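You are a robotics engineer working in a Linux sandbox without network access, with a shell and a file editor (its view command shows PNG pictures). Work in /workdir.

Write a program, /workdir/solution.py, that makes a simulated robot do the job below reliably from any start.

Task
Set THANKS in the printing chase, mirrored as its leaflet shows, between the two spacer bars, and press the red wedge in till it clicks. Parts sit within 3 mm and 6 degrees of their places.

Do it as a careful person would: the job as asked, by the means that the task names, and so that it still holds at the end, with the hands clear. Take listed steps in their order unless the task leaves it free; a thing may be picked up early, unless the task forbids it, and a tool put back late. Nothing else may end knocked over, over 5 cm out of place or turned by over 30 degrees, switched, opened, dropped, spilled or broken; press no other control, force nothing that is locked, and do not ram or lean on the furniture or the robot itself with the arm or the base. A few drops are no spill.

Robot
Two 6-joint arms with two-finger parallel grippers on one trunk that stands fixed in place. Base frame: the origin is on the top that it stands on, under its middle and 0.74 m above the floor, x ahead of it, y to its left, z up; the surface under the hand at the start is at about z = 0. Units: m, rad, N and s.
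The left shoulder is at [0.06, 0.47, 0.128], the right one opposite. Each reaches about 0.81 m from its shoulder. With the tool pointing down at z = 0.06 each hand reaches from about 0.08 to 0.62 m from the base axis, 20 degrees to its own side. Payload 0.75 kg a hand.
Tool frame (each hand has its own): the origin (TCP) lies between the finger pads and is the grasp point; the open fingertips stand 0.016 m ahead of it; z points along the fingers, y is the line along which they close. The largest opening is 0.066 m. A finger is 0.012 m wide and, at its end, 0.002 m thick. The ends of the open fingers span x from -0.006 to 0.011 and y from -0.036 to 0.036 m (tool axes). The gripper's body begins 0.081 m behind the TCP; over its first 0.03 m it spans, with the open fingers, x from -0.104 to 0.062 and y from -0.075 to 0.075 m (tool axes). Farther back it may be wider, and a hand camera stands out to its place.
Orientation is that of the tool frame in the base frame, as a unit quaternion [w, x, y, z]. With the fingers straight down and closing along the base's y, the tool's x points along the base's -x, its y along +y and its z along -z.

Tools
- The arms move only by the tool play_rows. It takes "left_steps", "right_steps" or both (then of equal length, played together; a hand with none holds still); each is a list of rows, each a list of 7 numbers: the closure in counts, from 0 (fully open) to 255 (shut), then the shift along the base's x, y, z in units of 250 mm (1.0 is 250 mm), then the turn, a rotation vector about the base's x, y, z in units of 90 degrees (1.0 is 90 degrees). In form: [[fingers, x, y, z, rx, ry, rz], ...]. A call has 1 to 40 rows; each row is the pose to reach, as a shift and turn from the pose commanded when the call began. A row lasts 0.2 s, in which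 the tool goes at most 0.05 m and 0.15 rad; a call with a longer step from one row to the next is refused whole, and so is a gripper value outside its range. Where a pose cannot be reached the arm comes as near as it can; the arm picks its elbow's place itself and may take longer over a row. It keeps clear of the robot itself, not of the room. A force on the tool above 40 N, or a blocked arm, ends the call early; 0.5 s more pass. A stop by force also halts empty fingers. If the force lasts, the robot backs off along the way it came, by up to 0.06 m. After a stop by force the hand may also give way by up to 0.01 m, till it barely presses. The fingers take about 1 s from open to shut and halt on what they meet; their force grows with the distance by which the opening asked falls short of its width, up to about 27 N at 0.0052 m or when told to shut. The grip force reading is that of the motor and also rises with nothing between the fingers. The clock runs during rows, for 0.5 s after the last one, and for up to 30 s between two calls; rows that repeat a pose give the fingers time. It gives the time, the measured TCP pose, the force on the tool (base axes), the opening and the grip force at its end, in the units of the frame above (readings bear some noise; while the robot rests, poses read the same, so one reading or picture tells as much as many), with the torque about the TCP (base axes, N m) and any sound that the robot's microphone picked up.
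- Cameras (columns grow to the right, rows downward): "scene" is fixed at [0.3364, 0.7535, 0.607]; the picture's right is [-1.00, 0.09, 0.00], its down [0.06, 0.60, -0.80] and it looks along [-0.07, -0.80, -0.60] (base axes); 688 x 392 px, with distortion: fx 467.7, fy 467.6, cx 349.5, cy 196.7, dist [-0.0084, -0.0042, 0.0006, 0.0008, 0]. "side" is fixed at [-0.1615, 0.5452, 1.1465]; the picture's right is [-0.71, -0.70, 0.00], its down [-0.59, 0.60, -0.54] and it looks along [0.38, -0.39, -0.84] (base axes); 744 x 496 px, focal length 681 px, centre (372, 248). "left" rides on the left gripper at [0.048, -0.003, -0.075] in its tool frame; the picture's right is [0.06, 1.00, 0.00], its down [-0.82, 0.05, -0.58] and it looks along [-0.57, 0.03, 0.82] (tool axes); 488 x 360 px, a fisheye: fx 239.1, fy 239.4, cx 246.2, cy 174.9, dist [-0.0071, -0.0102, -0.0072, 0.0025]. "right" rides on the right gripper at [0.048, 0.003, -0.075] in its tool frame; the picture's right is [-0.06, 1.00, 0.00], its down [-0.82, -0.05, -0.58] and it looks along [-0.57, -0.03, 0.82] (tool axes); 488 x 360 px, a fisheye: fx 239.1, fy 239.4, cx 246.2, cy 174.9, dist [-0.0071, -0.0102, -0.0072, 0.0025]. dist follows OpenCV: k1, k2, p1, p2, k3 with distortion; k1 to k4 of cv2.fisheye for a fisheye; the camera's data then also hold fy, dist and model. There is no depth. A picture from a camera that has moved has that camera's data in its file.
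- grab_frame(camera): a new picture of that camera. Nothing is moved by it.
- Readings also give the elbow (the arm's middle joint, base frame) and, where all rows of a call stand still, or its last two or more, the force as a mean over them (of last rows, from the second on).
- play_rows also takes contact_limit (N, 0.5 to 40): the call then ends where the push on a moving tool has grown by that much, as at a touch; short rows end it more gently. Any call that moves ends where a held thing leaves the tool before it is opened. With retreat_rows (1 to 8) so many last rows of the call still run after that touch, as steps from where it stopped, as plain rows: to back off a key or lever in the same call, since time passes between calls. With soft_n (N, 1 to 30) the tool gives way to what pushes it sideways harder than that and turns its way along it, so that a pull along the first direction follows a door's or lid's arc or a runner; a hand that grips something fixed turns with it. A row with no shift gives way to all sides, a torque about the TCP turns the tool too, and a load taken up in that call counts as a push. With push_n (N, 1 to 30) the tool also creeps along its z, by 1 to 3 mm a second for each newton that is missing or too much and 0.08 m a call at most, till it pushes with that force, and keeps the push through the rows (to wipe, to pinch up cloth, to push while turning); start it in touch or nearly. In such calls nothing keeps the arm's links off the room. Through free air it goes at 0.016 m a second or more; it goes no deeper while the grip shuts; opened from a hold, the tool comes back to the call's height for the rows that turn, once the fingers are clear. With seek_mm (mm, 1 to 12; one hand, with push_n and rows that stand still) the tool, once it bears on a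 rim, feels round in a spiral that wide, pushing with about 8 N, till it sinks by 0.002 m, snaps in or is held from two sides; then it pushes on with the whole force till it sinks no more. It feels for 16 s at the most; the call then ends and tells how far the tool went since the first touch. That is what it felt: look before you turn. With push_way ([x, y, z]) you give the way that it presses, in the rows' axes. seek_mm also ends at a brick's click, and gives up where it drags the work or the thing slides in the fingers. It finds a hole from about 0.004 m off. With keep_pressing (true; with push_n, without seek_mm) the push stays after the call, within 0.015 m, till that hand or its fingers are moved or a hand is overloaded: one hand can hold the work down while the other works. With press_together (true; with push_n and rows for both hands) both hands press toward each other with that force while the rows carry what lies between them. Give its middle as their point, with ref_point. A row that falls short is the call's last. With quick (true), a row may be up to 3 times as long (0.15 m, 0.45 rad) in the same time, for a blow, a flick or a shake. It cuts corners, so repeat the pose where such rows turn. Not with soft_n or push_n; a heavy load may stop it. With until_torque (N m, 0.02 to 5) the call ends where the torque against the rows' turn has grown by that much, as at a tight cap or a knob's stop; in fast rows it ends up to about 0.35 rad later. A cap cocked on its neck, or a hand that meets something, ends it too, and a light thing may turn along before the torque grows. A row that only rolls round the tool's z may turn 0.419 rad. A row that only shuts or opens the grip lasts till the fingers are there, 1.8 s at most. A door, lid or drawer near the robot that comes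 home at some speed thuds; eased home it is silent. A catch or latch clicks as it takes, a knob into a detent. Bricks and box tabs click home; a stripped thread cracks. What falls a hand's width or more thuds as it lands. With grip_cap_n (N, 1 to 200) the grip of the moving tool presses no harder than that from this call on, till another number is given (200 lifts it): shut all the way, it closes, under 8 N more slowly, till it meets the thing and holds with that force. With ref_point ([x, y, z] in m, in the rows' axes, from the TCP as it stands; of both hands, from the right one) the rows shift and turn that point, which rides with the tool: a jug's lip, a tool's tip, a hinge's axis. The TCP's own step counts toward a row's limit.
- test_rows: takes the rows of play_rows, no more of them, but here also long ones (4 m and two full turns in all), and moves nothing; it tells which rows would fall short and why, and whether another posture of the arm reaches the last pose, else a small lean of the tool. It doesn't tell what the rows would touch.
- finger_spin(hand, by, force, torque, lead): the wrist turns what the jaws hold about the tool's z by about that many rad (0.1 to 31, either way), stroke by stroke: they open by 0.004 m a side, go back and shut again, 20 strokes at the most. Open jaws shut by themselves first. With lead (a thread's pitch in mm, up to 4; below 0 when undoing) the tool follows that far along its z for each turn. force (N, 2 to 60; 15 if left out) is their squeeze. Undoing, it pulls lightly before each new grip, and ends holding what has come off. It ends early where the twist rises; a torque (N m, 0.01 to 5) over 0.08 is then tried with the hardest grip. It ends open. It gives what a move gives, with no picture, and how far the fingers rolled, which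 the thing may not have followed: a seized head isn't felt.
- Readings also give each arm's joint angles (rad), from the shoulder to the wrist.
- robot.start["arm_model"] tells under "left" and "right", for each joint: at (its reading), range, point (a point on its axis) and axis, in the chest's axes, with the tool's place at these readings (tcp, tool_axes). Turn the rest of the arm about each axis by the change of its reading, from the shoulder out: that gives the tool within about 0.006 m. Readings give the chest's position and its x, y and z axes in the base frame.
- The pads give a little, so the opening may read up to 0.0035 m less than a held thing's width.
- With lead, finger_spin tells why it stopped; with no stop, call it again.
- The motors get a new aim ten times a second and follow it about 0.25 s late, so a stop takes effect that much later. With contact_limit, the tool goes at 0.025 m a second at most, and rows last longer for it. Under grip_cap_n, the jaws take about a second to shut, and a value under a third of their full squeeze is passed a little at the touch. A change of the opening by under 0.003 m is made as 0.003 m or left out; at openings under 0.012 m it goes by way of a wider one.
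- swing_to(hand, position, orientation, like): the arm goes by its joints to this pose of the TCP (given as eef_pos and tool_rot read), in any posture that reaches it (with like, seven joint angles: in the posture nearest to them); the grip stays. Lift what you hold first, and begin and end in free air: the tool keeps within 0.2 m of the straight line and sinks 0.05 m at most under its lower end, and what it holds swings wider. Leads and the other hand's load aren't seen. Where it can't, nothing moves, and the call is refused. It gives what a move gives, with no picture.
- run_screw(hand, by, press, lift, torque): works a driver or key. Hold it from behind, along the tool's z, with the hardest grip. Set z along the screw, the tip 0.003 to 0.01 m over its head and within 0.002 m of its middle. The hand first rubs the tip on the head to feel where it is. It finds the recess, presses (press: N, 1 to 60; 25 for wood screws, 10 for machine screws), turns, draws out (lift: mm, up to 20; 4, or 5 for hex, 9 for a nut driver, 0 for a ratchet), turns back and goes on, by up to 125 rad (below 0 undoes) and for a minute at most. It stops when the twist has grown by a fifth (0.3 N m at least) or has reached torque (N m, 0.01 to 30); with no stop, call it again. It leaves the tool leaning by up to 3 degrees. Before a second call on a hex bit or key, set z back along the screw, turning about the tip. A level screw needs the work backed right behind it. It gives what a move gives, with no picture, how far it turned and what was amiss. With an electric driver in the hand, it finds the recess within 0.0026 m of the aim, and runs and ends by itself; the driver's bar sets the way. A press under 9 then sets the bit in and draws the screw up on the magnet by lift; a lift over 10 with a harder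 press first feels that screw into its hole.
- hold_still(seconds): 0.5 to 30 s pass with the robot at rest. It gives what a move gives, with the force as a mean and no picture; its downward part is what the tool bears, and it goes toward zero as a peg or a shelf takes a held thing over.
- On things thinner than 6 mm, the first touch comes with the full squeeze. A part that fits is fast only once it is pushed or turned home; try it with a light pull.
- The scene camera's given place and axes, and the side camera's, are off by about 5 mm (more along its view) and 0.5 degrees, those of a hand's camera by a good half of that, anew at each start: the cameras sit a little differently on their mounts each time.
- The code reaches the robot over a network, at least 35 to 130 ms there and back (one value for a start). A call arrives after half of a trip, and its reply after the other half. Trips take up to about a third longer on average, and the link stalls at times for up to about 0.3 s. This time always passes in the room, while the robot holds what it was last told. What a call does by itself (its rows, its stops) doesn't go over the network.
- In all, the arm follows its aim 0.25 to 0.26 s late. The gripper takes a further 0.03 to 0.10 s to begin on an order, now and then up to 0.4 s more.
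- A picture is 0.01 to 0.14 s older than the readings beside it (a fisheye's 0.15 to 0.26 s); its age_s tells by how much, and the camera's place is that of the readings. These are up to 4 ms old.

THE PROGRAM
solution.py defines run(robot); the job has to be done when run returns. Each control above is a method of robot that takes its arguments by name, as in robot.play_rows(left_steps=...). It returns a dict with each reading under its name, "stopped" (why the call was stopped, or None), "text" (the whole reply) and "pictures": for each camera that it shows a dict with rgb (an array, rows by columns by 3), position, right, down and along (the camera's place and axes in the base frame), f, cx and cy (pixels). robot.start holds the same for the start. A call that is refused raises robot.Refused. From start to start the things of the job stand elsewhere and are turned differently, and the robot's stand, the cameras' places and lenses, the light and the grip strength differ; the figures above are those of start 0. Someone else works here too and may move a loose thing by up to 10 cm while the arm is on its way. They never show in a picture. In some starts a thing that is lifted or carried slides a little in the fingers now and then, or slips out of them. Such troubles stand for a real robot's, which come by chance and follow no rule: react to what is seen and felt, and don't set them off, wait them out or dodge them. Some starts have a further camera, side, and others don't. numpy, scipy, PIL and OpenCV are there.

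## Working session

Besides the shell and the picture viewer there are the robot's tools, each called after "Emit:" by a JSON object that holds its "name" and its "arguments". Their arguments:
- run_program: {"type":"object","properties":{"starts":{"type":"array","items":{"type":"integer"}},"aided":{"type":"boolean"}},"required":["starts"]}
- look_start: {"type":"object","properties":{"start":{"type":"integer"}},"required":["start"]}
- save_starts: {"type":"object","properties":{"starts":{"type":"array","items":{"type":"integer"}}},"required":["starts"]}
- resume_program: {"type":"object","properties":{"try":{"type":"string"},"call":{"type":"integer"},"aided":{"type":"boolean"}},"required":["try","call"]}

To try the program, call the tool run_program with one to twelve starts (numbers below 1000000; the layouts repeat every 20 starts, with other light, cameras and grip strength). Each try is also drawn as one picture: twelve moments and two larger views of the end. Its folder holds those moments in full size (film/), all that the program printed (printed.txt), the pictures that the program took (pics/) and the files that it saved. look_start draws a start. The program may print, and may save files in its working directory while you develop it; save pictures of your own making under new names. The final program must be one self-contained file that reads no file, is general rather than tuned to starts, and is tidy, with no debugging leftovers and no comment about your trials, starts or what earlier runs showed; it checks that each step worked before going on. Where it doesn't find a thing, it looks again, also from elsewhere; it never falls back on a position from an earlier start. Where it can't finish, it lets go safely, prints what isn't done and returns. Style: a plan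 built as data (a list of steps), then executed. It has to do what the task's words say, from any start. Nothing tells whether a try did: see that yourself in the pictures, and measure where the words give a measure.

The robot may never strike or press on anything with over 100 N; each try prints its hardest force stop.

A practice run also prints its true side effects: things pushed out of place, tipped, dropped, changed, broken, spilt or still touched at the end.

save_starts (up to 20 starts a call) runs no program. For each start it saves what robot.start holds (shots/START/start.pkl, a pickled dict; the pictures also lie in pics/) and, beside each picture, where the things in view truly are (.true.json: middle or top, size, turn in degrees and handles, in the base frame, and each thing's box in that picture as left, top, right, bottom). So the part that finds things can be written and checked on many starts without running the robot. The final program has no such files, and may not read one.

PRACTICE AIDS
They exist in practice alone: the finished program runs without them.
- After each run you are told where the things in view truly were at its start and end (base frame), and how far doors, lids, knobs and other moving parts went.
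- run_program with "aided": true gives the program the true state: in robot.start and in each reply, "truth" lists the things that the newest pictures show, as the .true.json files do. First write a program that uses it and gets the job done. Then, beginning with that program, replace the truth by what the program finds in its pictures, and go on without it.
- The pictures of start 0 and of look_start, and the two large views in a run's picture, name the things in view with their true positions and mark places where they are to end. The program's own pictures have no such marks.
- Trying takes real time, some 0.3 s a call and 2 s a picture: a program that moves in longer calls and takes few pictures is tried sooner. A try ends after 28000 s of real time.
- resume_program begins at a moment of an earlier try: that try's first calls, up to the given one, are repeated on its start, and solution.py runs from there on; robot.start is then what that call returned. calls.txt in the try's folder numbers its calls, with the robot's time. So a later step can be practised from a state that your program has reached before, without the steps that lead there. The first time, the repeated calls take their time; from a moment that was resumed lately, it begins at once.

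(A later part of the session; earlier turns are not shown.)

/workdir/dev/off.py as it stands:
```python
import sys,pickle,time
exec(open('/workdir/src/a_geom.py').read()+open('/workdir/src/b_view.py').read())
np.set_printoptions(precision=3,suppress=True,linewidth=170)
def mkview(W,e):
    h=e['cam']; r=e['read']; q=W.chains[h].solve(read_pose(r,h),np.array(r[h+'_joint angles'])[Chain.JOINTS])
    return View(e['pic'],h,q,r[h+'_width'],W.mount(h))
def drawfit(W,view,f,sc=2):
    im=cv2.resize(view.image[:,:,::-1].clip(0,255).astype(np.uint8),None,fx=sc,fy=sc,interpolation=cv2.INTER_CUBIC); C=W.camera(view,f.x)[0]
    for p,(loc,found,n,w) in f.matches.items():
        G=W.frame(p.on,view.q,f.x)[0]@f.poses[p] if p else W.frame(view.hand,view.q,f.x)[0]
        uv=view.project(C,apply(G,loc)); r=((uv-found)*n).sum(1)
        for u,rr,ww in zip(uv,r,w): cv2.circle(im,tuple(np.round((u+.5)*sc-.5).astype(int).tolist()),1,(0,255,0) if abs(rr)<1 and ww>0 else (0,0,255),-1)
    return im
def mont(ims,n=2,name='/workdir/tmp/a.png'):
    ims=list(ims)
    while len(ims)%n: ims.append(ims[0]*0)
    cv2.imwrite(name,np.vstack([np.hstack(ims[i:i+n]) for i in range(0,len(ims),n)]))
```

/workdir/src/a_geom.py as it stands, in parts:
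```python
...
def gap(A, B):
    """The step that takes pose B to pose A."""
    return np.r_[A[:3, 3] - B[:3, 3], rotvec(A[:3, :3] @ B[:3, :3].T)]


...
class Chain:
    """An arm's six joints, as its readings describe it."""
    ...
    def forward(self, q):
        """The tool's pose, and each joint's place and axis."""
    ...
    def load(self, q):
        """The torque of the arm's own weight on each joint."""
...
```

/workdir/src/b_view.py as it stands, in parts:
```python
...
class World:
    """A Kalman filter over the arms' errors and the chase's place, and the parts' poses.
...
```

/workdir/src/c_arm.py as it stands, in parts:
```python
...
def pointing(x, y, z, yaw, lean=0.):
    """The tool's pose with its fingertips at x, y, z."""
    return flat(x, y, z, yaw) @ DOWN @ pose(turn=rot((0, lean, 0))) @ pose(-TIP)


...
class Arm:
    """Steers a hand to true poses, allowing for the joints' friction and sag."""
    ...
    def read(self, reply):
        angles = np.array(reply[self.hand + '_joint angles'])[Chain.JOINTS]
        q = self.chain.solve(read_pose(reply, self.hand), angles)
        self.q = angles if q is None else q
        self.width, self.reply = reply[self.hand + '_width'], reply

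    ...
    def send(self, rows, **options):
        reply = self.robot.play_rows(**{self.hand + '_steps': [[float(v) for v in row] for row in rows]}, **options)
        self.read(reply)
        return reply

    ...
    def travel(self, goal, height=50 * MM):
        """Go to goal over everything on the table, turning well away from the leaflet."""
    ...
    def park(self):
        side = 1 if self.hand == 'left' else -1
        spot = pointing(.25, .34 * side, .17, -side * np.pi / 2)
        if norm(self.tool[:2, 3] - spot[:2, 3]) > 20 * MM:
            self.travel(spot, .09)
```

```bash
cd /workdir; cat > dev/show.sh <<'E'
#!/bin/bash
# show.sh RUN FROM TO : debug log without repeated truth lines
awk '/truth/{if($0==last)next; last=$0} {print}' /workdir/runs/$1/dbg.txt | sed -n "${2:-1},${3:-200}p" | sed -e 's/  */ /g' -e 's/\[ /[/g' | cut -c1-${4:-260}
E
chmod +x dev/show.sh; dev/show.sh 009_start19 1 112 200
```

```text
 truth chase [0.34, -0.09, 0.01] -90.0
 c1 mv r 14 (286.7 -236.5 198.7 y-134.8 t0.5) err [-0.05 0.9 -0.5 ] [-0. -0.11 0.01] F [1.5 3. 0.4] w 66.1
 c2 mv r 14 (250.2 -338.2 186.2 y-89.8 t0.3) err [0.2 -1.8 0.2] [-0.08 -0.24 0.16] F [4. 4. 2.6] w 66.1
 c3 mv l 6 (334.2 39.7 144.7 y-179.9 t0.2) err [0.6 -0.3 -1.3] [0.11 0.11 0.11] F [-5.4 9.6 -3.1] w 66.1
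 c4 v0 fing 0.97/80
 c5 v1 chase 0.99/439 [331.37 -93.95 -1.25] | fing 0.97/80
 c6 mv l 10 (334.9 17.8 107.2 y135.2 t0.1) err [0.99 0.37 1.22] [0.06 0.02 0.18] F [-6.9 11.2 -1.8] w 66.1
 c7 v2 chase 0.99/389 [334.33 -95.05 0.15] | fing 0.99/80
 c8 mv l 11 (331.7 16.8 93.2 y89.6 t0.2) err [0.31 0.38 -2.78] [-0.17 -0.05 -0.37] F [2.8 -4.9 2.2] w 66.1
 c9 v3 chase 0.91/585 [334.14 -95.37 -0.21] | fing 1.00/80
 c10 mv l 9 (328.5 17.7 97.8 y49.7 t0.8) err [-1.08 -0. -1.64] [0.59 0.56 -0.09] F [5.1 -8.6 -1. ] w 66.1
 c11 mv l 9 (328.7 18.1 107.3 y10.1 t0.4) err [0.9 -1.23 1.25] [-0.29 -0.31 0.1 ] F [2.9 -5.6 -1. ] w 66.1
 c12 v4 chase 0.99/391 [333.21 -94.96 -0.42] | fing 0.95/80
 c13 mv l 9 (329.7 59.8 122.3 y49.5 t0.3) err [0.08 -1.21 0.57] [-0.14 -0.08 -0.36] F [4.8 -7.8 -1.1] w 66.1
 c14 mv l 9 (330.6 101.8 135.9 y90.4 t0.4) err [-0.79 -0.66 -0.08] [-0.07 -0.42 0.36] F [6. -8.5 1. ] w 66.1
 c15 v5 chase 0.90/595 [333.4 -94.7 -0.25] | fing 0.90/80
 c16 mv l 7 (212.9 16.0 86.8 y90.1 t0.2) err [1.57 -0.42 0.78] [-0.12 0.15 0.12] F [-2.5 8.9 -0.8] w 66.1
 c17 v6 chase 0.87/479 [333.97 -96.29 -0.52] | fing 0.96/80
 c18 mv l 6 (331.3 17.3 66.3 y89.5 t0.3) err [-0.04 0.88 0.33] [0.24 0.2 -0.45] F [-5.4 9. -2.1] w 66.1
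 c19 v7 chase 0.88/544 [334.02 -96.17 -0.41] | fing 1.00/80
 c20 mv l 5 (332.7 17.1 101.6 y89.7 t0.6) err [1.64 -0.36 -4.38] [0.44 0.12 -0. ] F [0.1 -0.3 -3.1] w 66.1
 c21 mv l 21 (249.9 334.7 190.9 y90.2 t0.7) err [-0.09 -1.72 4.93] [-0.73 -0.05 0.19] F [3.4 -3.9 1.2] w 66.1
 c22 mv r 15 (290.9 -214.8 163.2 y-135.3 t0.3) err [-1. 2.39 -2.9 ] [-0.12 0.46 -0.41] F [-3.7 -4.1 -1.4] w 66.1
 c23 mv r 14 (333.8 -99.9 147.4 y-179.7 t0.4) err [0.2 -3.73 1.4 ] [-0.34 -0.23 0.34] F [-4.6 -8. -2.2] w 66.1
 c24 v8 fing 0.95/80
 c25 v9 chase 1.00/521 [339.49 -93.2 0.13] | fing 0.95/80
 c26 mv r 11 (343.6 -117.8 107.5 y-135.2 t0.5) err [1.57 2.9 1.52] [0.48 0.09 -0.16] F [0.9 1.8 2.9] w 66.1
 c27 v10 chase 1.00/422 [339.39 -93.27 0.12] | fing 0.99/80
 c28 mv r 11 (337.6 -138.8 94.2 y-89.7 t0.2) err [-1.9 0.77 -1.81] [-0.16 -0.06 0.26] F [4.7 7. -0.3] w 66.1
 c29 v11 chase 0.97/532 [339.87 -93.35 0.19] | fing 1.00/80
 c30 mv r 9 (328.8 -131.9 100.0 y-50.3 t0.3) err [-1.21 -0.61 -0.28] [-0.24 0.23 -0.46] F [1.1 0.9 -3.6] w 66.1
 c31 mv r 9 (335.3 -121.8 105.6 y-9.7 t0.3) err [-0.63 0.81 -0.37] [-0.08 0.28 0.33] F [-6. -7.1 -0.7] w 66.1
 c32 v12 chase 0.99/433 [339.64 -93.41 0.13] | fing 0.96/80
 c33 mv r 9 (329.2 -203.1 123.1 y-49.7 t0.2) err [-0.83 2.85 2.19] [0. -0.36 0.09] F [5.4 5.1 0.4] w 66.1
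 c34 mv r 8 (340.0 -291.4 135.2 y-90.2 t0.0) err [0.46 -1.77 -0.81] [0.03 0.03 -0.18] F [5.6 4.2 0.6] w 66.1
 c35 v13 chase 0.88/600 [341.2 -91.21 0.14] | fing 0.94/80
 c36 mv r 11 (215.8 -120.9 84.1 y-90.1 t0.2) err [-3.69 -1.3 -1.93] [-0.04 0.22 -0.11] F [-2. -5.9 -0.7] w 66.1
 c37 v14 chase 0.84/391 [341.83 -90.01 0.07] | fing 0.96/80
 c38 mv r 7 (340.3 -170.2 65.7 y-89.7 t0.1) err [0.84 -0.56 -0.29] [-0.05 0.11 0.27] F [-5.3 -3.8 -0.4] w 66.1
 c39 v15 chase 0.90/599 [341.83 -89.67 -0. ] | fing 1.00/80
> locate bar
 c40 mv r 8 (329.4 -302.4 167.3 y-89.8 t0.5) err [-0.6 3.62 1.3 ] [0.41 -0.25 0.23] F [4.5 4.7 0.7] w 66.1
 c41 v16 bar 1.00/78 (344.7 -329.6 4.4 y-2.4 t0.0) | bar 0.79/214 (347.9 -282.4 1.4 y-2.4 t0.0)
> pick ('bar', '(347.9 -282.4 1.4 y-2.4 t0.0)', 'right', '(-32.4 0.0 25.5 y180.0 t0.0)', np.float64(0.026000000000000002), True, np.float64(3.8))
 c42 still 0 {} w 66.1 0.0 (329.0 -302.9 167.4 y-89.8 t0.4) [4. 3.3 0.4]
 c43 mv r 11 (323.5 -292.0 116.7 y-136.1 t0.1) err [1.21 -0.07 -0.49] [-0.07 0.1 -0. ] F [0.4 -0.7 2.8] w 66.1
 c44 mv r 11 (315.2 -281.3 67.4 y177.5 t0.2) err [-0.3 -0.24 0.49] [0.11 -0.09 -0.12] F [0.9 0.4 2.8] w 66.1
 c45 v17 bar 1.00/144 (345.9 -282.3 3.2 y-2.4 t0.2)
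 c46 still 155 {} w 25.9 0.1 (314.4 -281.5 66.2 y177.0 t0.2) [-0.1 -0.9 2.1]
 c47 mv r 2 (313.6 -281.3 45.3 y178.1 t0.1) err [0.18 -0.38 1.72] [-0.02 0.11 0.54] F [0.1 0.7 3.3] w 25.9
 c48 mv r 1 (313.8 -279.8 43.1 y177.4 t0.5) err [0.38 1.08 -0.49] [0.07 -0.35 -0.16] F [1.7 0.7 2.1] w 25.9
 c49 mv r 1 (312.2 -281.2 44.1 y177.3 t0.1) err [-1.22 -0.28 0.52] [0.1 0.22 -0.27] F [0.3 1.2 -3.2] w 25.9
 c50 v18 bar 1.00/144 (346.1 -282.4 2.8 y-2.4 t0.3)
 c51 mv r 1 (314.1 -280.6 40.0 y177.8 t0.5) err [0.47 0.47 -1.08] [0.27 -0.06 0.17] F [0.7 -0.3 3.3] w 25.9
 c52 mv r 1 (313.2 -281.8 41.0 y177.3 t0.3) err [-0.37 -0.71 -0.1 ] [-0.18 0.08 -0.28] F [1.3 -0.1 -3.9] w 25.9
 c53 mv r 1 (313.1 -280.2 41.6 y177.9 t0.4) err [-0.45 0.89 0.52] [0.16 -0.05 0.29] F [0. -0.1 -4.7] w 25.9
 c54 mv r 3 (314.5 -281.1 28.1 y177.9 t0.5) err [0.87 -0.03 0.04] [-0.1 -0.16 0.26] F [0.7 0.4 2.4] w 25.9
 c55 mv r 1 (313.5 -282.5 28.6 y177.2 t0.2) err [-0.14 -1.39 0.54] [-0.19 0.42 -0.43] F [3.9 3.3 -2.6] w 25.9
 c56 mv r 1 (315.2 -280.0 28.8 y177.6 t1.0) err [1.61 1.06 0.66] [0.45 -0.53 0.03] F [4.7 3.1 -1.5] w 25.9
 c57 mv r 1 (311.5 -281.6 26.6 y177.6 t0.4) err [-2.06 -0.5 -1.48] [-0.42 0.55 0.03] F [-3.4 -3. 1. ] w 25.9
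 c58 still 255 {} w 13.0 31.5 (311.8 -281.3 26.6 y177.6 t0.3) [-2.1 -1.3 2.3]
 c59 mv r 6 (310.2 -281.3 69.8 y177.7 t0.4) err [-1.62 0.02 -0.48] [0.1 0.25 0.12] F [0.5 -0.2 -4.3] w 13.0
> place ('bar', 'right')
 truth spa(14 -91 54 y44 t0) chase [0.34, -0.09, 0.01] -90.0
 c60 mv r 10 (330.4 -203.9 69.5 y-136.2 t0.3) err [0.38 -1.4 -0.46] [0.08 0.13 -0.09] F [-4.3 -4.6 0.1] w 13.0
 truth spa(35 1 55 y90 t1) chase [0.34, -0.09, 0.01] -90.0
 c61 mv r 12 (376.0 -122.5 70.6 y-90.2 t0.4) err [0.3 1.17 0.59] [0.22 -0.06 -0.22] F [-4.3 -4.5 -0.4] w 13.0
 truth spa(35 2 55 y90 t1) chase [0.34, -0.09, 0.01] -90.0
 c62 v19 chase 0.98/198 [341.92 -89.72 -0.01] | bar 0.90/128 (-34.9 0.2 25.3 y179.9 t1.5) =(35.6 1.4 44.6 y89.9 t1.4)
 truth spa(35 2 36 y90 t2) chase [0.34, -0.09, 0.01] -90.0
 c63 mv r 5 (376.2 -121.8 50.5 y-90.2 t1.3) err [0.9 2.12 1.36] [0.28 -0.2 -0.14] F [1.7 0.5 2.6] w 13.0
 truth spa(33 0 33 y90 t2) chase [0.34, -0.09, 0.01] -90.0
 c64 mv r 1 (374.9 -123.4 48.3 y-89.8 t1.5) err [-0.41 0.53 -0.86] [0.04 -0.11 0.26] F [5.7 7.6 -1.6] w 13.0
 truth spa(32 -1 33 y90 t2) chase [0.34, -0.09, 0.01] -90.0
 c65 mv r 1 (374.2 -124.5 48.4 y-89.9 t1.8) err [-1.13 -0.56 -0.77] [-0.28 0.22 0.18] F [0.1 0.6 -3. ] w 13.0
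 truth spa(34 -1 34 y90 t2) chase [0.34, -0.09, 0.01] -90.0
 c66 mv r 1 (375.3 -124.0 48.9 y-90.3 t1.5) err [-0.01 -0.07 -0.25] [0.04 0.04 -0.23] F [0.8 1.2 -3.3] w 13.0
 c67 v20 chase 0.98/170 [342.03 -89.69 -0. ] | bar 0.88/126 (-34.9 0.3 25.0 y179.9 t1.4) =(34.5 -1.0 23.3 y89.8 t0.1)
 truth spa(34 0 34 y90 t2) chase [0.34, -0.09, 0.01] -90.0
 c68 mv r 1 (375.5 -123.7 49.1 y-90.3 t1.3) err [0.05 0.23 0.32] [0.16 -0.05 -0.18] F [5.7 5.3 -2.4] w 13.0
 truth spa(33 0 34 y90 t2) chase [0.34, -0.09, 0.01] -90.0
 c69 mv r 1 (374.8 -123.7 49.2 y-89.8 t1.5) err [-0.67 0.24 0.41] [-0.08 0.04 0.31] F [-3.7 -3.1 0. ] w 13.0
 truth spa(33 -1 33 y90 t2) chase [0.34, -0.09, 0.01] -90.0
 c70 mv r 1 (374.3 -124.1 47.4 y-90.2 t1.4) err [-1.16 -0.16 -1.39] [-0. 0.12 -0.11] F [1.7 1.4 1.7] w 13.0
 truth spa(34 -2 35 y90 t2) chase [0.34, -0.09, 0.01] -90.0
 c71 mv r 1 (375.3 -125.1 49.5 y-90.3 t1.7) err [-0.18 -1.16 0.7 ] [-0.32 0.13 -0.18] F [-5.6 -5.8 0.2] w 13.0
 truth spa(36 1 27 y90 t2) chase [0.34, -0.09, 0.01] -90.0
 c72 mv r 3 (377.2 -122.9 41.3 y-89.9 t1.2) err [1.69 1.09 2. ] [0.39 -0.3 0.2 ] F [1.5 0.8 2.7] w 13.0
 truth spa(34 0 25 y90 t2) chase [0.34, -0.09, 0.01] -90.0
 c73 mv r 1 (375.2 -123.4 39.6 y-90.0 t1.3) err [-0.23 0.5 0.29] [0.15 -0.05 0.12] F [1.2 -0.2 1.7] w 13.0
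 truth spa(34 0 23 y90 t2) chase [0.34, -0.09, 0.01] -90.0
 c74 mv r 1 (375.2 -123.9 38.2 y-90.0 t1.6) err [-0.24 0.1 -1.14] [-0.18 -0.04 0.11] F [-4.4 -4.6 -0.1] w 13.0
 truth spa(34 0 24 y90 t2) chase [0.34, -0.09, 0.01] -90.0
 c75 mv r 1 (375.3 -123.3 38.4 y-90.2 t1.5) err [-0.13 0.6 -0.93] [-0.01 -0.04 -0.05] F [4. 4.6 -1.9] w 13.0
 truth spa(37 -1 24 y90 t2) chase [0.34, -0.09, 0.01] -90.0
 c76 mv r 2 (378.2 -124.3 39.1 y-90.3 t1.5) err [-2.23 -0.4 -0.21] [-0.08 0.36 -0.2 ] F [-6.1 -6. 0. ] w 13.0
 truth spa(38 -1 24 y90 t2) chase [0.34, -0.09, 0.01] -90.0
 c77 mv r 1 (378.8 -124.1 38.7 y-90.0 t1.6) err [-1.63 -0.1 -0.63] [-0.24 0.36 0.12] F [-8.8 -8. 1.2] w 13.0
> release (36.5 -0.2 12.7 y90.1 t0.4)
 truth spa(37 -1 20 y90 t0) chase [0.34, -0.09, 0.01] -90.0
 c78 still 185 {} w 17.8 0.0 (379.2 -123.6 38.5 y-90.0 t1.5) [2.6 2.1 -0.3]
 truth spa(38 -1 20 y90 t0) chase [0.34, -0.09, 0.01] -90.0
 c79 mv r 4 (381.2 -125.3 65.3 y-90.1 t1.6) err [1.93 -1.74 -0.62] [-0.05 -0.07 -0.09] F [-0.7 1. -3.5] w 17.8
 c80 still 0 {} w 66.1 0.1 (381.7 -124.8 67.5 y-90.1 t1.6) [0.5 2.1 -2.2]
 c81 v21 bar 0.98/144 (37.8 -0.7 11.7 y90.0 t0.0) | chase 0.99/327 [341.82 -89.66 0.02]
> locate S
 c82 mv r 5 (381.6 -125.1 103.2 y-89.9 t1.8) err [-1.34 0.6 -2.74] [-0.19 0.34 0.08] F [0. -0.1 -3.9] w 66.1
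 c83 mv r 15 (250.7 -336.2 190.5 y-90.0 t0.9) err [0.69 0.17 4.53] [0.47 -0.77 -0.01] F [3.7 3.4 2.7] w 66.1
 c84 mv l 14 (330.1 129.6 164.6 y90.2 t0.4) err [0.09 2.86 -1.41] [0.37 -0.06 0.22] F [-4.6 6.9 -3.3] w 66.1
 c85 v22 H 1.00/150 (340.8 161.2 5.4 y-86.7 t0.0) | wedge 1.00/16 (344.2 -394.2 3.1 y9.4 t0.0) | E 1.00/102 (269.5 160.9 4.3 y-93.5 t0.0) | N 1.00/186 (412.4 161.4 4.3 y-91.6 t0.0) | R 0.99/158 (341.0
 c86 mv l 7 (330.4 44.6 166.8 y90.1 t0.4) err [0.44 -2.1 0.78] [0.18 0.3 0.12] F [-5.3 10.3 -3. ] w 66.1
 c87 v23 wedge 0.99/88 (342.2 -382.7 2.2 y177.9 t0.1) | T 0.99/118 (269.8 99.8 5.2 y-87.8 t0.0) | R 1.00/143 (340.8 100.1 5.7 y-93.9 t0.0)
```

```bash
cd /workdir; cat > tmp/h1.py <<'E'
import pickle,numpy as np,sys
np.set_printoptions(precision=1,suppress=True,linewidth=200,formatter={'float':lambda x:'%5.1f'%x})
L=pickle.load(open(f'runs/{sys.argv[1]}/log.pkl','rb'))['calls']
for c in L[int(sys.argv[2]):int(sys.argv[3])]:
    if len(c['path'])>3: print('long',len(c['path']),' '*75,'err',(c['q1']-c['path'][-1])*1e3*np.sign(c['s1'])); continue
    print(c['h'][0],'want',(c['path'][-1]-c['q0'])*1e3,'rev',''.join('R' if a*b<0 else '.' for a,b in zip(c['s0'],c['s1'])),'got',(c['q1']-c['q0'])*1e3,'over',(c['q1']-c['path'][-1])*1e3*np.sign(c['s1']))
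E
python tmp/h1.py 009_start19 24 58
```

```text
long 11                                                                             err [ -2.3   5.0  -3.9  -0.0  -1.1  -2.3]
long 11                                                                             err [ -0.4  -3.4   2.4  -0.7   1.3   1.4]
r want [  4.0  39.8  40.4  -1.4 -87.6  -4.7] rev .....R got [  2.1  36.9  37.1  -0.4 -79.7 -16.5] over [ -1.8  -3.0  -3.2  -1.1  -7.9  11.9]
r want [  1.8   3.0   3.2  -1.1  -7.9  11.9] rev .....R got [  5.6   3.6   4.5  -4.6 -15.3  20.7] over [  3.8   0.6   1.3   3.6   7.4   8.8]
r want [ -3.8  -0.6  -1.3   3.6   7.4  -8.8] rev RRRRRR got [ -4.5  -3.8   0.7   8.1  10.7  -7.5] over [  0.7   3.2  -2.0   4.6   3.2  -1.3]
r want [  1.2   6.5   4.7  -5.0 -17.2  -0.1] rev RRRRR. got [ -0.6   8.7   6.4  -0.9 -24.7  -7.4] over [ -1.7   2.2   1.7  -4.1   7.5   7.3]
r want [  1.7  -2.2  -1.7  -4.1   7.5   7.3] rev .RR.RR got [  1.7  -2.3  -1.2  -6.2  10.2  13.4] over [ -0.1   0.1  -0.5   2.1   2.6   6.1]
r want [  0.1   0.1  -0.5   2.1  -2.6  -6.1] rev ...RRR got [  2.1  -1.9  -0.1   4.3  -3.5 -10.6] over [  2.0   2.0  -0.4   2.2   0.8   4.5]
r want [ -2.0  31.1  15.8  -2.4 -44.7   4.8] rev RRRR.R got [ -1.8  32.2  14.1  -6.5 -45.3   3.2] over [ -0.2   1.1  -1.7   4.1   0.6  -1.6]
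r want [ -0.2  -1.1   1.7   4.1   0.6   1.6] rev .R.RR. got [ -4.6  -0.7  -1.3   6.4  11.0   3.2] over [  4.4  -0.4  -3.0   2.3  10.4   1.6]
r want [  4.4  -0.4   3.0  -2.3 -10.4  -1.6] rev R..RRR got [  3.5  -3.3   4.2  -1.3 -20.9  -3.5] over [ -0.9   2.8   1.2  -1.0  10.5   1.9]
r want [  0.9   2.8  -1.2  -1.0  10.5   1.9] rev .RR.RR got [  3.6   7.5  -1.2  -1.1  17.8   4.2] over [  2.7   4.7   0.0   0.1   7.3   2.3]
long 6                                                                             err [  0.5   1.5  -3.7   4.8   0.2   4.2]
long 10                                                                             err [ -4.7  -1.0  -3.2  -2.9  -1.6   4.5]
long 12                                                                             err [  0.4   0.6   3.0  -1.9  -1.0  -3.7]
long 5                                                                             err [  1.3   1.4  -7.3  -0.7  -0.0   3.5]
r want [ -1.3  -1.4   7.3  -0.7  -0.0  -3.5] rev RR...R got [  0.6  -1.0   9.8  -1.9  -4.7  -5.5] over [ -1.9  -0.3   2.6   1.2   4.7   2.0]
r want [ -1.9  -0.3  -2.6   1.2   4.7   2.0] rev ..RRRR got [ -0.7   0.9  -1.8   0.8   8.9   0.2] over [ -1.2  -1.2  -0.8  -0.4   4.1  -1.8]
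r want [ -1.2  -1.2  -0.8   0.4  -4.1   1.8] rev ....R. got [ -1.8  -1.0  -0.2   1.6  -4.9   4.8] over [  0.6  -0.2  -0.6   1.2   0.7   3.0]
r want [  3.4   0.2   0.7  -1.0  -1.4   0.7] rev R.RR.. got [  3.1  -1.2   1.9   0.4  -3.7   3.1] over [ -0.3   1.4   1.2  -1.4   2.4   2.4]
r want [  0.3   1.4  -1.2  -1.4   2.4  -2.4] rev .RR.RR got [  1.9   0.9  -1.9  -1.8   5.0  -6.1] over [  1.6  -0.5   0.7   0.4   2.6   3.7]
r want [ -1.6   0.5   0.7   0.4  -2.6   3.7] rev R.RRRR got [ -0.6   0.4   5.8   2.1  -6.2   6.0] over [ -0.9  -0.1   5.1   1.7   3.6   2.3]
r want [ -0.9   0.1  -5.1  -1.7   3.6  -2.3] rev ..RRRR got [ -1.5  -0.3  -6.9  -3.7  11.5   0.9] over [  0.5  -0.4   1.8   2.0   7.9  -3.2]
r want [  0.5  13.2  14.2   1.7 -33.3  -2.4] rev R.RRR. got [ -0.8  11.1  10.6   2.3 -36.1  -7.5] over [ -1.4  -2.1  -3.7   0.6   2.8   5.1]
r want [  1.4   2.1   3.7  -0.6   2.8   5.1] rev ...RRR got [  2.0   0.8   4.8   0.6   0.4   3.3] over [  0.6  -1.3   1.2  -1.1  -2.4  -1.8]
r want [ -0.6   1.3  -1.2  -1.1   2.4   1.8] rev R.R... got [  1.0   3.8  -1.2  -3.9   1.8   2.6] over [ -1.6   2.4  -0.0   2.8  -0.6   0.8]
r want [ -1.6  -2.4  -0.0   2.8   0.6  -0.8] rev .R.R.R got [ -0.3  -0.2  -0.4   2.0  -1.5   1.8] over [ -1.4  -2.2   0.4  -0.8  -2.1  -2.6]
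r want [ -9.2   8.2 -17.5   0.8   9.4 -10.6] rev .R.... got [ -7.9   6.2 -13.3   4.9  12.4  -7.5] over [ -1.3  -2.0  -4.2   4.1   3.0  -3.2]
r want [ -1.3   2.0  -4.2  -4.1  -3.0  -3.2] rev ...RR. got [  0.3   3.8  -5.0  -2.0   3.3  -4.7] over [ -1.6   1.8   0.8  -2.1  -6.3   1.5]
long 4                                                                             err [  4.8  -0.6  -1.2  -1.7  -2.1   2.7]
long 5                                                                             err [ -2.0  -5.1  -1.2   2.2   0.2  -0.2]
long 15                                                                             err [  0.2  10.5  -7.0  -1.1   1.8  -0.1]
long 14                                                                             err [ -2.0  -3.9 -10.4   4.8  -2.0   2.4]
long 7                                                                             err [  0.4  14.0  26.2   2.8  17.5   2.6]
```

```bash
cd /workdir; cat > dev/e6.py <<'E'
import pickle
def run(robot):
    W=World(robot.start); L=Arm(robot,W,'left'); A=Arm(robot,W,'right'); L.park(); log=[]
    A.travel(pointing(.35,-.1,.09,np.pi/2)); ch=A.chain
    u=A.q-A.DROOP*ch.load(A.q)+A.slack; units=np.repeat([.25,np.pi/2],3)
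    def step(name,du,n=1,hold=1,**k):
        nonlocal u
        o=ch.forward(u)[0]; rows=[[0,*(gap(ch.forward(u+du*(i+1)/n)[0],o)/units if np.any(du) else np.zeros(6))] for i in range(n)]; rows+=rows[-1:]*hold
        r=A.send(rows,**k); u=u+du; log.append(dict(name=name,u=u.copy(),q=A.q.copy(),r={k:v for k,v in r.items() if k.startswith('right') or k=='time_s'}))
    d=np.array([1,1,1,1,-1,1.])*1e-3
    for name,n,hold,sg,k in (('a',1,0,1,{}),('b',1,4,-1,{}),('c',6,1,1,{}),('d',1,1,-1,dict(contact_limit=30)),('e',1,1,1,dict(quick=True))):
        step('pre',sg*d*30,4)
        for i in range(16): step(name,sg*d*3,n,hold,**k)
        for i in range(4): step(name+'still',d*0,1,3)
    step('pre',-np.array([4,11,6,3,-2,6])*1e-3)
    for i in range(20): step('tiny',d*.02*(-1)**i)
    for i in range(5): step('still',d*0,1,3)
    pickle.dump(log,open('log.pkl','wb'))
E
cat src/a_geom.py src/b_view.py src/c_arm.py dev/e6.py > solution.py
```

```text
(no output)
```

Emit:
{"name": "run_program", "arguments": {"starts": [19], "aided": true}}

```text
start 19: the program ran to its end; ended at 186 s after 135 calls; force stops 0; side effects: none; picture: runs/010_start19/film.png
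truly, at the start (base frame, m): letter s block middle [0.34, 0.221, 0.016], turned -92.0 degrees; letter k block middle [0.269, 0.221, 0.016], turned -87.0 degrees; letter n block middle [0.411, 0.16, 0.016], turned -92.0 degrees; letter a block middle [0.411, 0.221, 0.016], turned -88.0 degrees; letter h block middle [0.34, 0.16, 0.016], turned -87.0 degrees; letter t block middle [0.269, 0.099, 0.016], turned -88.0 degrees; spacer bar middle [0.345, -0.283, 0.012], turned -2.0 degrees; spacer bar middle [0.343, -0.329, 0.012], turned -2.0 degrees; locking wedge middle [0.341, -0.377, 0.021], turned -2.0 degrees; letter r block middle [0.34, 0.099, 0.016], turned -94.0 degrees; letter e block middle [0.269, 0.16, 0.016], turned -94.0 degrees; printing chase middle [0.34, -0.09, 0.01], turned -90.0 degrees; type tray middle [0.34, 0.16, 0.006], turned -90.0 degrees; spacer tray middle [0.343, -0.331, 0.006], turned -92.0 degrees; type leaflet middle [0.613, -0.12, 0.133], turned -89.0 degrees
truly, at the end (base frame, m): letter s block middle [0.34, 0.221, 0.016], turned -92.0 degrees; letter k block middle [0.269, 0.221, 0.016], turned -87.0 degrees; letter n block middle [0.411, 0.16, 0.016], turned -92.0 degrees; letter a block middle [0.411, 0.221, 0.016], turned -88.0 degrees; letter h block middle [0.34, 0.16, 0.016], turned -87.0 degrees; letter t block middle [0.269, 0.099, 0.016], turned -88.0 degrees; spacer bar middle [0.345, -0.283, 0.012], turned -2.0 degrees; spacer bar middle [0.343, -0.329, 0.012], turned -2.0 degrees; locking wedge middle [0.341, -0.377, 0.021], turned -2.0 degrees; printing chase middle [0.34, -0.09, 0.01], turned -90.0 degrees; letter r block middle [0.34, 0.099, 0.016], turned -94.0 degrees; letter e block middle [0.269, 0.16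, 0.016], turned -94.0 degrees; type tray middle [0.34, 0.16, 0.006], turned -90.0 degrees; spacer tray middle [0.343, -0.331, 0.006], turned -92.0 degrees; type leaflet middle [0.613, -0.12, 0.133], turned -89.0 degrees
```

```bash
cd /workdir; cat > tmp/h2.py <<'E'
exec(open('/workdir/dev/off.py').read())
np.set_printoptions(formatter={'float':lambda x:'%5.1f'%x})
L=pickle.load(open(f'runs/010_start19/log.pkl','rb')); st=pickle.load(open('shots/19/start.pkl','rb')); ch=Chain(st,'right')
for i,c in enumerate(L):
    if c['name'][0] in 'cde' and i%3: continue
    G,P,A=ch.forward(c['q']); J=np.vstack([np.cross(A,G[:3,3]-P).T,A.T]); r=c['r']; tau=J.T@np.r_[r['right_force'],r['right_torque']]
    e=gap(G,ch.forward(c['u'])[0])
    print('%-6s'%c['name'],'q-u',(c['q']-c['u'])*1e3,'tau',tau*10,'cart',e*1e3)
E
python tmp/h2.py
```

```text
pre    q-u [ -0.4   1.8  12.2  -5.9  -9.9  -6.1] tau [  3.8 -10.7  -9.8   0.2  -2.0  -1.2] cart [  0.2  -2.0  -4.4  -6.5  -2.3   7.0]
a      q-u [ -3.8   2.4  14.2   0.3 -10.8  -6.6] tau [ -4.7 -12.7  -9.1  -2.7  -0.5  -0.6] cart [  0.3  -2.6  -5.2  -4.3   3.5   2.3]
a      q-u [ -0.4   5.0  12.0  -3.9 -10.2  -3.0] tau [ -1.2  -9.7  -4.9  -1.3   1.2  -0.9] cart [ -0.2  -1.8  -5.9  -7.6   0.9   3.3]
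a      q-u [ -1.3   6.2  12.1  -1.7  -9.2  -5.5] tau [ -4.4  -8.8   2.1  -2.3   5.5   0.1] cart [ -0.3  -2.1  -6.4  -8.1   3.8   4.3]
a      q-u [ -1.8   5.4   8.6  -2.3  -6.3  -6.8] tau [  1.3  -7.0  -2.1   0.7   2.2  -0.7] cart [  0.2  -1.9  -5.0  -7.2   2.6   5.3]
a      q-u [ -0.2  10.0   3.5  -5.6  -1.0   3.4] tau [ -4.0  -5.5   3.1  -2.4   5.5  -0.7] cart [  0.2  -1.7  -5.8 -13.5   2.8  -1.9]
a      q-u [ -2.3  10.3   2.1  -4.1  -1.7   1.1] tau [  1.1  -8.7  -2.2  -0.3   1.8  -0.6] cart [  1.1  -1.7  -5.5 -11.1   3.1  -2.3]
a      q-u [ -2.6   7.7   1.0  -5.0  -1.3  -4.1] tau [ -0.9 -13.5 -11.5  -1.3  -2.1  -1.4] cart [  1.5  -1.6  -4.0  -8.5   0.4   3.0]
a      q-u [  0.1   5.8   6.0  -7.6  -7.7  -1.9] tau [ -3.3 -16.3 -11.5  -2.4  -0.7  -0.8] cart [  0.8  -1.3  -4.5  -7.5  -3.7   4.0]
a      q-u [ -2.5   4.6   8.1  -3.6  -8.6  -5.6] tau [ -5.6 -11.6 -10.9  -2.7  -2.8  -0.7] cart [  1.0  -1.8  -4.5  -5.0  -0.6   3.7]
a      q-u [ -0.9   0.6  13.1  -6.0 -10.9  -5.9] tau [ -1.6 -10.8  -8.1  -1.4  -0.4  -0.8] cart [  0.3  -2.4  -4.1  -5.2  -3.2   6.3]
a      q-u [ -3.5   0.7  14.8  -1.7 -13.0  -4.1] tau [ -2.4 -13.0  -8.1  -1.6   0.1  -0.9] cart [  0.6  -2.7  -4.5  -2.9  -0.1   0.3]
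a      q-u [ -1.2   0.3  14.8  -6.1 -13.5  -4.4] tau [  4.3 -10.0  -9.2   0.8  -1.8  -0.9] cart [  0.4  -2.5  -4.4  -4.4  -4.0   4.5]
a      q-u [ -3.3   9.2  10.4  -3.1  -1.7  -7.2] tau [  1.6  -4.2   4.5  -0.1   5.4  -0.6] cart [ -0.1  -4.0  -7.2 -15.9   7.7   4.8]
a      q-u [ -0.8   6.2   8.6  -5.1  -8.5  -3.9] tau [ -1.1 -10.5  -8.3  -1.2  -1.8  -1.1] cart [  0.4  -1.9  -5.4  -7.7  -0.6   4.3]
a      q-u [ -3.3   6.1   7.2  -2.5  -5.1   0.0] tau [  5.4  -8.3  -6.6   1.4  -1.0  -0.3] cart [  0.8  -2.4  -4.9  -8.2   2.5  -2.9]
a      q-u [ -2.9   3.8   7.6  -3.5  -8.7  -3.5] tau [  1.5 -10.0  -8.5  -0.4  -1.3  -0.7] cart [  1.3  -1.9  -4.0  -3.9  -1.4   1.1]
astill q-u [ -2.1   5.0   6.5  -5.2  -6.6  -2.0] tau [  0.6 -10.8  -8.2  -0.5  -0.8  -0.8] cart [  1.1  -2.0  -4.3  -6.7  -1.4   1.2]
astill q-u [ -3.3   6.1   6.4  -2.8  -5.8  -4.0] tau [ -4.1 -11.8  -8.1  -2.5  -0.1  -0.6] cart [  1.1  -2.2  -4.7  -6.7   1.4   1.2]
astill q-u [ -2.2   6.1   7.4  -4.7  -6.5  -2.3] tau [ -1.8  -7.2  -5.1  -1.7  -0.1  -0.6] cart [  0.9  -2.3  -5.0  -8.1   0.0   1.3]
astill q-u [ -2.2   5.9   8.4  -4.7  -7.3  -2.4] tau [ -2.9  -7.4  -3.8  -1.8   0.9  -0.6] cart [  0.8  -2.4  -5.2  -8.1   0.0   1.3]
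pre    q-u [  4.3  35.0  13.8   2.9  -2.8   4.7] tau [  2.6  20.1  10.9   1.7  -1.4   1.3] cart [ -5.3  -3.1 -20.2 -36.4  28.6  -1.5]
b      q-u [  3.9  32.8  13.6   2.6  -0.7  -0.0] tau [  0.1  12.7   2.2   1.0  -4.0   0.7] cart [ -5.2  -3.3 -19.2 -35.9  28.4   3.0]
b      q-u [  5.6  31.5  14.7  -4.5  -6.1   2.1] tau [ -0.3  10.7  -6.1   0.8  -9.3   0.4] cart [ -4.3  -2.9 -19.0 -35.4  19.7   4.7]
b      q-u [  6.4  34.3  16.2  -1.0  -3.3   2.8] tau [  3.9  20.4   9.5   2.1  -2.8   0.3] cart [ -5.7  -3.2 -20.7 -39.2  26.6   3.8]
b      q-u [  5.8  32.3  16.9   1.1  -2.8   5.5] tau [  1.9  16.3   6.2   1.9  -3.6   1.1] cart [ -5.9  -3.1 -20.0 -37.3  27.9  -0.2]
b      q-u [  5.4  35.5  11.5   3.8   2.5   5.5] tau [  1.6  18.9   9.5   1.6  -2.0   0.9] cart [ -5.9  -2.6 -19.9 -38.2  32.0  -1.2]
b      q-u [  6.8  33.8  14.3  -0.8  -2.5   6.4] tau [  2.9  16.5   9.5   1.7  -0.8   0.5] cart [ -5.5  -2.4 -20.0 -37.6  26.1   0.6]
b      q-u [  6.5  31.6  15.9   1.0  -4.8   6.4] tau [  4.7  14.3   1.5   3.1  -5.5   0.9] cart [ -5.5  -2.1 -19.5 -34.2  26.0  -0.4]
b      q-u [  3.8  33.3  16.6   5.7  -4.3   4.9] tau [  2.3  13.8   6.5   2.4  -2.0   1.2] cart [ -5.5  -2.5 -20.5 -33.6  31.5  -2.7]
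b      q-u [  6.8  30.7  17.1  -0.8  -5.9   7.8] tau [  2.0  12.4  12.3   1.5   3.0   0.9] cart [ -5.4  -2.0 -19.4 -34.3  24.3  -0.9]
b      q-u [  3.8  33.5  12.1   1.9  -0.6   5.0] tau [ -1.7  16.6  14.4   0.5   2.7   1.1] cart [ -4.4  -2.3 -19.3 -35.1  28.5  -1.7]
b      q-u [  6.3  32.5  13.9  -2.2  -3.4   3.7] tau [ -1.0   9.4   2.4  -0.2  -3.4   0.2] cart [ -4.6  -1.9 -19.4 -35.7  24.1   3.1]
b      q-u [  6.4  29.9  13.9   1.9  -4.0   5.1] tau [  0.9   3.4 -10.5   1.3  -9.0   0.9] cart [ -5.1  -1.1 -18.2 -30.8  25.5   0.8]
b      q-u [  5.7  29.8  19.2   2.7  -5.9   4.9] tau [  3.3  14.8   6.4   2.3  -2.8   0.8] cart [ -5.6  -2.0 -19.7 -32.8  28.2   0.0]
b      q-u [  6.6  31.5  15.6  -2.9  -1.9   6.6] tau [  0.8  15.0   0.3  -0.1  -6.5   0.6] cart [ -4.9  -2.2 -19.5 -37.7  25.3   0.6]
b      q-u [  6.7  31.4  16.2  -0.0   0.6   4.0] tau [ -1.1  14.9   3.8  -0.0  -4.2   0.8] cart [ -5.8  -2.3 -19.6 -38.2  29.5   2.7]
b      q-u [  6.6  28.8  14.4  -2.5  -1.4   5.2] tau [  2.0  12.6  -3.5   1.5  -8.4  -0.0] cart [ -4.7  -1.7 -17.9 -34.5  23.8   1.9]
bstill q-u [  5.5  28.6  13.0  -0.5  -0.1   3.6] tau [ -1.0   9.1  -3.8   0.1  -6.9   0.4] cart [ -4.5  -1.7 -17.4 -33.1  25.2   1.9]
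bstill q-u [  5.8  28.1  13.5  -0.4  -0.0   4.0] tau [  3.1   8.6  -6.3   2.1  -8.7   0.5] cart [ -4.7  -1.7 -17.3 -33.1  25.2   1.9]
bstill q-u [  6.4  27.0  14.0  -2.7  -1.1   5.1] tau [  3.9  13.4  -2.5   2.5  -7.8   0.5] cart [ -4.5  -1.7 -16.9 -33.1  22.3   1.9]
bstill q-u [  5.0  25.5  15.1  -1.0  -2.9   3.3] tau [  3.6   5.4  -7.2   1.6  -7.9   0.3] cart [ -4.2  -1.8 -16.5 -30.3  22.4   1.9]
pre    q-u [ -1.7   3.3   9.4  -3.8  -9.0  -2.3] tau [  1.0 -11.9  -9.1  -0.7  -0.9  -1.0] cart [  0.7  -1.7  -4.3  -5.1  -0.8   1.3]
c      q-u [ -1.0   6.9   8.7  -7.3  -1.7  -3.5] tau [ -4.7  -4.1   4.4  -1.9   4.9  -0.4] cart [  0.1  -3.1  -5.8 -15.2   2.5   4.5]
c      q-u [ -0.2   7.3   4.0  -2.7  -4.8  -2.8] tau [  1.6 -11.9  -5.1  -0.3   1.3  -0.8] cart [  0.2  -0.8  -4.6  -6.7   1.6   3.2]
c      q-u [ -1.6   7.9   7.7  -2.5  -5.6  -5.0] tau [ -3.4  -4.7   0.9  -2.2   2.9  -1.0] cart [  0.1  -2.0  -5.9  -9.2   3.7   3.9]
c      q-u [ -4.6   5.3   7.4  -3.5  -7.3  -5.6] tau [ -1.6 -11.4  -8.3  -1.9  -0.4  -1.1] cart [  1.7  -2.5  -4.6  -5.9   0.2   1.7]
c      q-u [ -1.5   7.2   5.5  -0.1  -2.8  -4.5] tau [ -0.9  -7.3   1.1  -0.3   3.6  -0.6] cart [ -0.3  -1.7  -4.9  -7.9   5.4   2.8]
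cstill q-u [  1.0   7.2   5.7  -4.6  -6.1  -2.0] tau [ -5.4  -9.7  -6.9  -1.8  -0.3  -0.7] cart [ -0.2  -1.2  -5.1  -8.0   0.0   4.1]
pre    q-u [  5.2  34.1  14.5   0.8  -2.3   3.5] tau [  3.2  20.3  11.5   2.4  -1.7   0.8] cart [ -5.5  -3.3 -20.0 -37.8  27.2   1.4]
d      q-u [  6.3  33.7  14.0  -1.0  -0.6   5.6] tau [ -1.3  14.8   0.1   0.1  -6.3   1.0] cart [ -5.6  -3.1 -19.8 -39.2  26.6   0.9]
d      q-u [  7.0  31.1  16.3  -0.9  -1.8   5.2] tau [  2.6  16.0   4.7   0.8  -3.5   0.2] cart [ -5.9  -2.8 -19.3 -37.6  26.1   2.0]
d      q-u [  4.2  29.6  15.7  -0.9  -3.4   5.2] tau [  4.6  13.7   1.5   2.4  -5.9   0.3] cart [ -4.4  -2.8 -18.5 -34.3  24.3  -0.9]
d      q-u [  6.2  34.6   9.3   0.6   2.1   3.8] tau [  0.5  17.1  14.2   1.0   2.4   0.7] cart [ -4.9  -1.4 -19.1 -36.4  28.3   2.2]
d      q-u [  5.9  35.5  12.9   2.3   1.5   5.5] tau [  0.3  19.0   8.7   1.0  -2.7   0.8] cart [ -5.5  -1.8 -20.6 -38.2  32.3  -0.1]
dstill q-u [  8.8  30.5  15.4  -2.4  -4.1   7.4] tau [  0.2  12.1  -0.0   0.7  -5.7   0.3] cart [ -5.4  -0.9 -19.0 -34.5  23.8   1.9]
pre    q-u [ -3.6   4.8   3.2  -3.3  -0.2  -4.1] tau [ -0.1 -11.6 -11.1  -1.5  -2.8  -1.2] cart [  1.3  -2.2  -3.2  -8.0   2.0   1.4]
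e      q-u [ -2.4   3.7  11.5  -4.5  -9.8  -5.9] tau [ -0.7 -13.2 -13.7  -1.4  -3.8  -1.3] cart [  0.8  -2.4  -5.1  -6.7  -0.4   4.3]
e      q-u [ -1.9   2.4  10.8  -1.0  -8.9  -5.2] tau [ -2.4 -10.0 -10.8  -0.6  -3.2  -1.1] cart [  0.1  -1.8  -4.2  -3.9   1.6   3.1]
e      q-u [  0.0   5.3   4.2  -3.2  -3.5  -4.3] tau [ -1.5  -9.2  -4.1  -1.1   1.9  -0.7] cart [  0.0  -1.0  -3.7  -6.4   0.8   5.2]
e      q-u [ -0.4   0.9   8.5  -6.3  -7.7  -6.1] tau [ -4.2  -7.3  -5.8  -2.8  -0.2  -1.2] cart [  0.5  -1.7  -2.9  -4.3  -4.1   7.3]
e      q-u [ -0.9   3.7   3.9  -7.9  -4.6  -1.3] tau [ -1.8 -10.8  -8.0  -1.9  -0.7  -0.9] cart [  1.3  -1.5  -3.0  -6.6  -4.5   2.7]
estill q-u [ -0.8   4.3   7.0  -5.2  -6.4  -3.5] tau [ -3.9  -8.9  -2.3  -1.8   2.1  -0.6] cart [  0.5  -1.8  -4.1  -6.6  -1.4   4.1]
pre    q-u [  3.1  15.7  14.7  -1.4  -6.5   2.1] tau [ -0.1   5.3   6.7  -0.5   1.9   0.0] cart [ -3.4  -3.0 -11.4 -20.9  12.1   1.0]
tiny   q-u [  3.1  15.6  14.6  -1.4  -6.2   2.1] tau [  1.5   8.4   7.8   0.3   1.7   0.5] cart [ -3.4  -3.0 -11.3 -20.9  12.0   1.0]
tiny   q-u [  3.1  15.9  13.7  -1.4  -5.6   2.2] tau [  3.4   6.2   7.8   1.1   2.6   0.5] cart [ -3.3  -2.9 -11.2 -20.9  12.1   1.0]
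tiny   q-u [  3.1  15.8  13.5  -1.4  -5.4   2.2] tau [ -0.6   2.3   5.4  -0.9   2.5   0.1] cart [ -3.3  -2.9 -11.1 -20.9  12.0   1.0]
tiny   q-u [  3.0  16.2  12.7  -1.4  -5.1   2.2] tau [ -5.0   5.7   7.7  -2.6   2.6   0.2] cart [ -3.2  -2.8 -11.1 -20.9  12.1   1.0]
tiny   q-u [  3.0  16.1  12.6  -1.4  -4.8   2.2] tau [  1.9   5.9   6.7   0.6   2.2   0.5] cart [ -3.2  -2.8 -11.0 -20.9  12.0   1.0]
tiny   q-u [  2.8  16.2  12.2  -1.4  -4.4   2.0] tau [ -0.5   7.1   7.5  -1.0   2.0   0.3] cart [ -3.1  -2.8 -10.9 -20.9  12.1   1.0]
tiny   q-u [  3.1  16.4  10.9  -1.5  -3.5   2.3] tau [  2.8   1.9   3.0   0.5   1.1  -0.2] cart [ -3.1  -2.6 -10.7 -20.9  12.0   1.0]
tiny   q-u [  2.9  16.6  10.6  -1.5  -3.3   2.2] tau [ -0.5   0.8   3.8  -0.5   2.0   0.3] cart [ -3.0  -2.6 -10.7 -20.9  12.1   1.0]
tiny   q-u [  2.1  16.2  11.0   0.5  -3.6   0.7] tau [  3.0   5.8   5.4   1.3   1.1   0.6] cart [ -3.0  -2.6 -10.6 -19.5  13.4   1.0]
tiny   q-u [  2.2  16.5  10.5   0.5  -3.4   0.8] tau [  0.9   5.5   6.0   0.0   1.7   0.1] cart [ -3.0  -2.5 -10.6 -19.5  13.5   0.9]
tiny   q-u [  2.0  16.6  10.1   0.5  -3.0   0.7] tau [  4.0   1.8   3.6   1.4   1.7   0.2] cart [ -2.9  -2.5 -10.5 -19.5  13.4   1.0]
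tiny   q-u [  2.0  16.6  10.1   0.5  -3.0   0.7] tau [ -0.1   1.6   4.0  -0.0   1.7   0.1] cart [ -2.9  -2.5 -10.5 -19.5  13.4   0.9]
tiny   q-u [  2.0  16.4   9.9   0.5  -2.8   0.7] tau [  0.1   5.0   2.4  -0.1  -0.8   0.1] cart [ -2.9  -2.5 -10.4 -19.5  13.4   1.0]
tiny   q-u [  1.9  16.6   9.6   0.5  -2.6   0.6] tau [ -0.6  -0.0   0.3   0.2  -0.3   0.4] cart [ -2.8  -2.5 -10.4 -19.5  13.5   0.9]
tiny   q-u [  2.0  16.8   9.0   0.5  -2.2   0.7] tau [  3.4   0.1   2.4   1.5   1.4   0.4] cart [ -2.8  -2.4 -10.3 -19.5  13.4   0.9]
tiny   q-u [  2.0  16.8   9.0   0.5  -2.2   0.7] tau [ -0.3   1.9   2.4  -0.4   0.7   0.3] cart [ -2.8  -2.4 -10.3 -19.5  13.5   0.9]
tiny   q-u [  2.0  16.6   8.9   0.5  -1.9   0.7] tau [ -5.3   1.5   1.0  -2.1  -0.3   0.4] cart [ -2.8  -2.4 -10.2 -19.5  13.4   0.9]
tiny   q-u [  1.8  16.8   8.6   0.5  -1.8   0.6] tau [ -0.4   0.5  -0.2  -0.5  -0.7   0.2] cart [ -2.7  -2.4 -10.2 -19.5  13.5   0.9]
tiny   q-u [  1.8  16.8   8.6   0.5  -1.8   0.5] tau [ -0.1   1.0  -1.0   0.0  -1.6   0.5] cart [ -2.7  -2.4 -10.2 -19.5  13.4   0.9]
tiny   q-u [  1.5  16.7   8.7   0.5  -1.8   0.3] tau [  1.3   3.5   2.9   0.6   0.6   0.4] cart [ -2.6  -2.5 -10.2 -19.5  13.5   0.9]
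still  q-u [  1.5  16.7   8.7   0.5  -1.8   0.3] tau [ -4.0   0.1   0.5  -1.8   0.3   0.1] cart [ -2.6  -2.5 -10.2 -19.5  13.5   0.9]
still  q-u [  1.3  16.9   8.4   0.4  -1.7   0.1] tau [ -2.0   0.1  -0.8  -0.6  -0.8  -0.0] cart [ -2.5  -2.5 -10.2 -19.5  13.5   0.9]
still  q-u [  1.3  16.8   8.3   0.4  -1.4   0.1] tau [  1.2   1.3  -0.3   0.3  -1.0   0.4] cart [ -2.5  -2.5 -10.1 -19.5  13.5   0.9]
still  q-u [  1.5  17.1   7.8   0.4  -1.2   0.3] tau [  4.2  -0.7  -0.1   1.7   0.4   0.0] cart [ -2.5  -2.4 -10.1 -19.5  13.5   0.9]
still  q-u [  1.5  17.1   7.8   0.4  -1.2   0.3] tau [  2.5   5.3   4.1   1.1   0.5   0.7] cart [ -2.5  -2.4 -10.1 -19.5  13.5   0.9]
```

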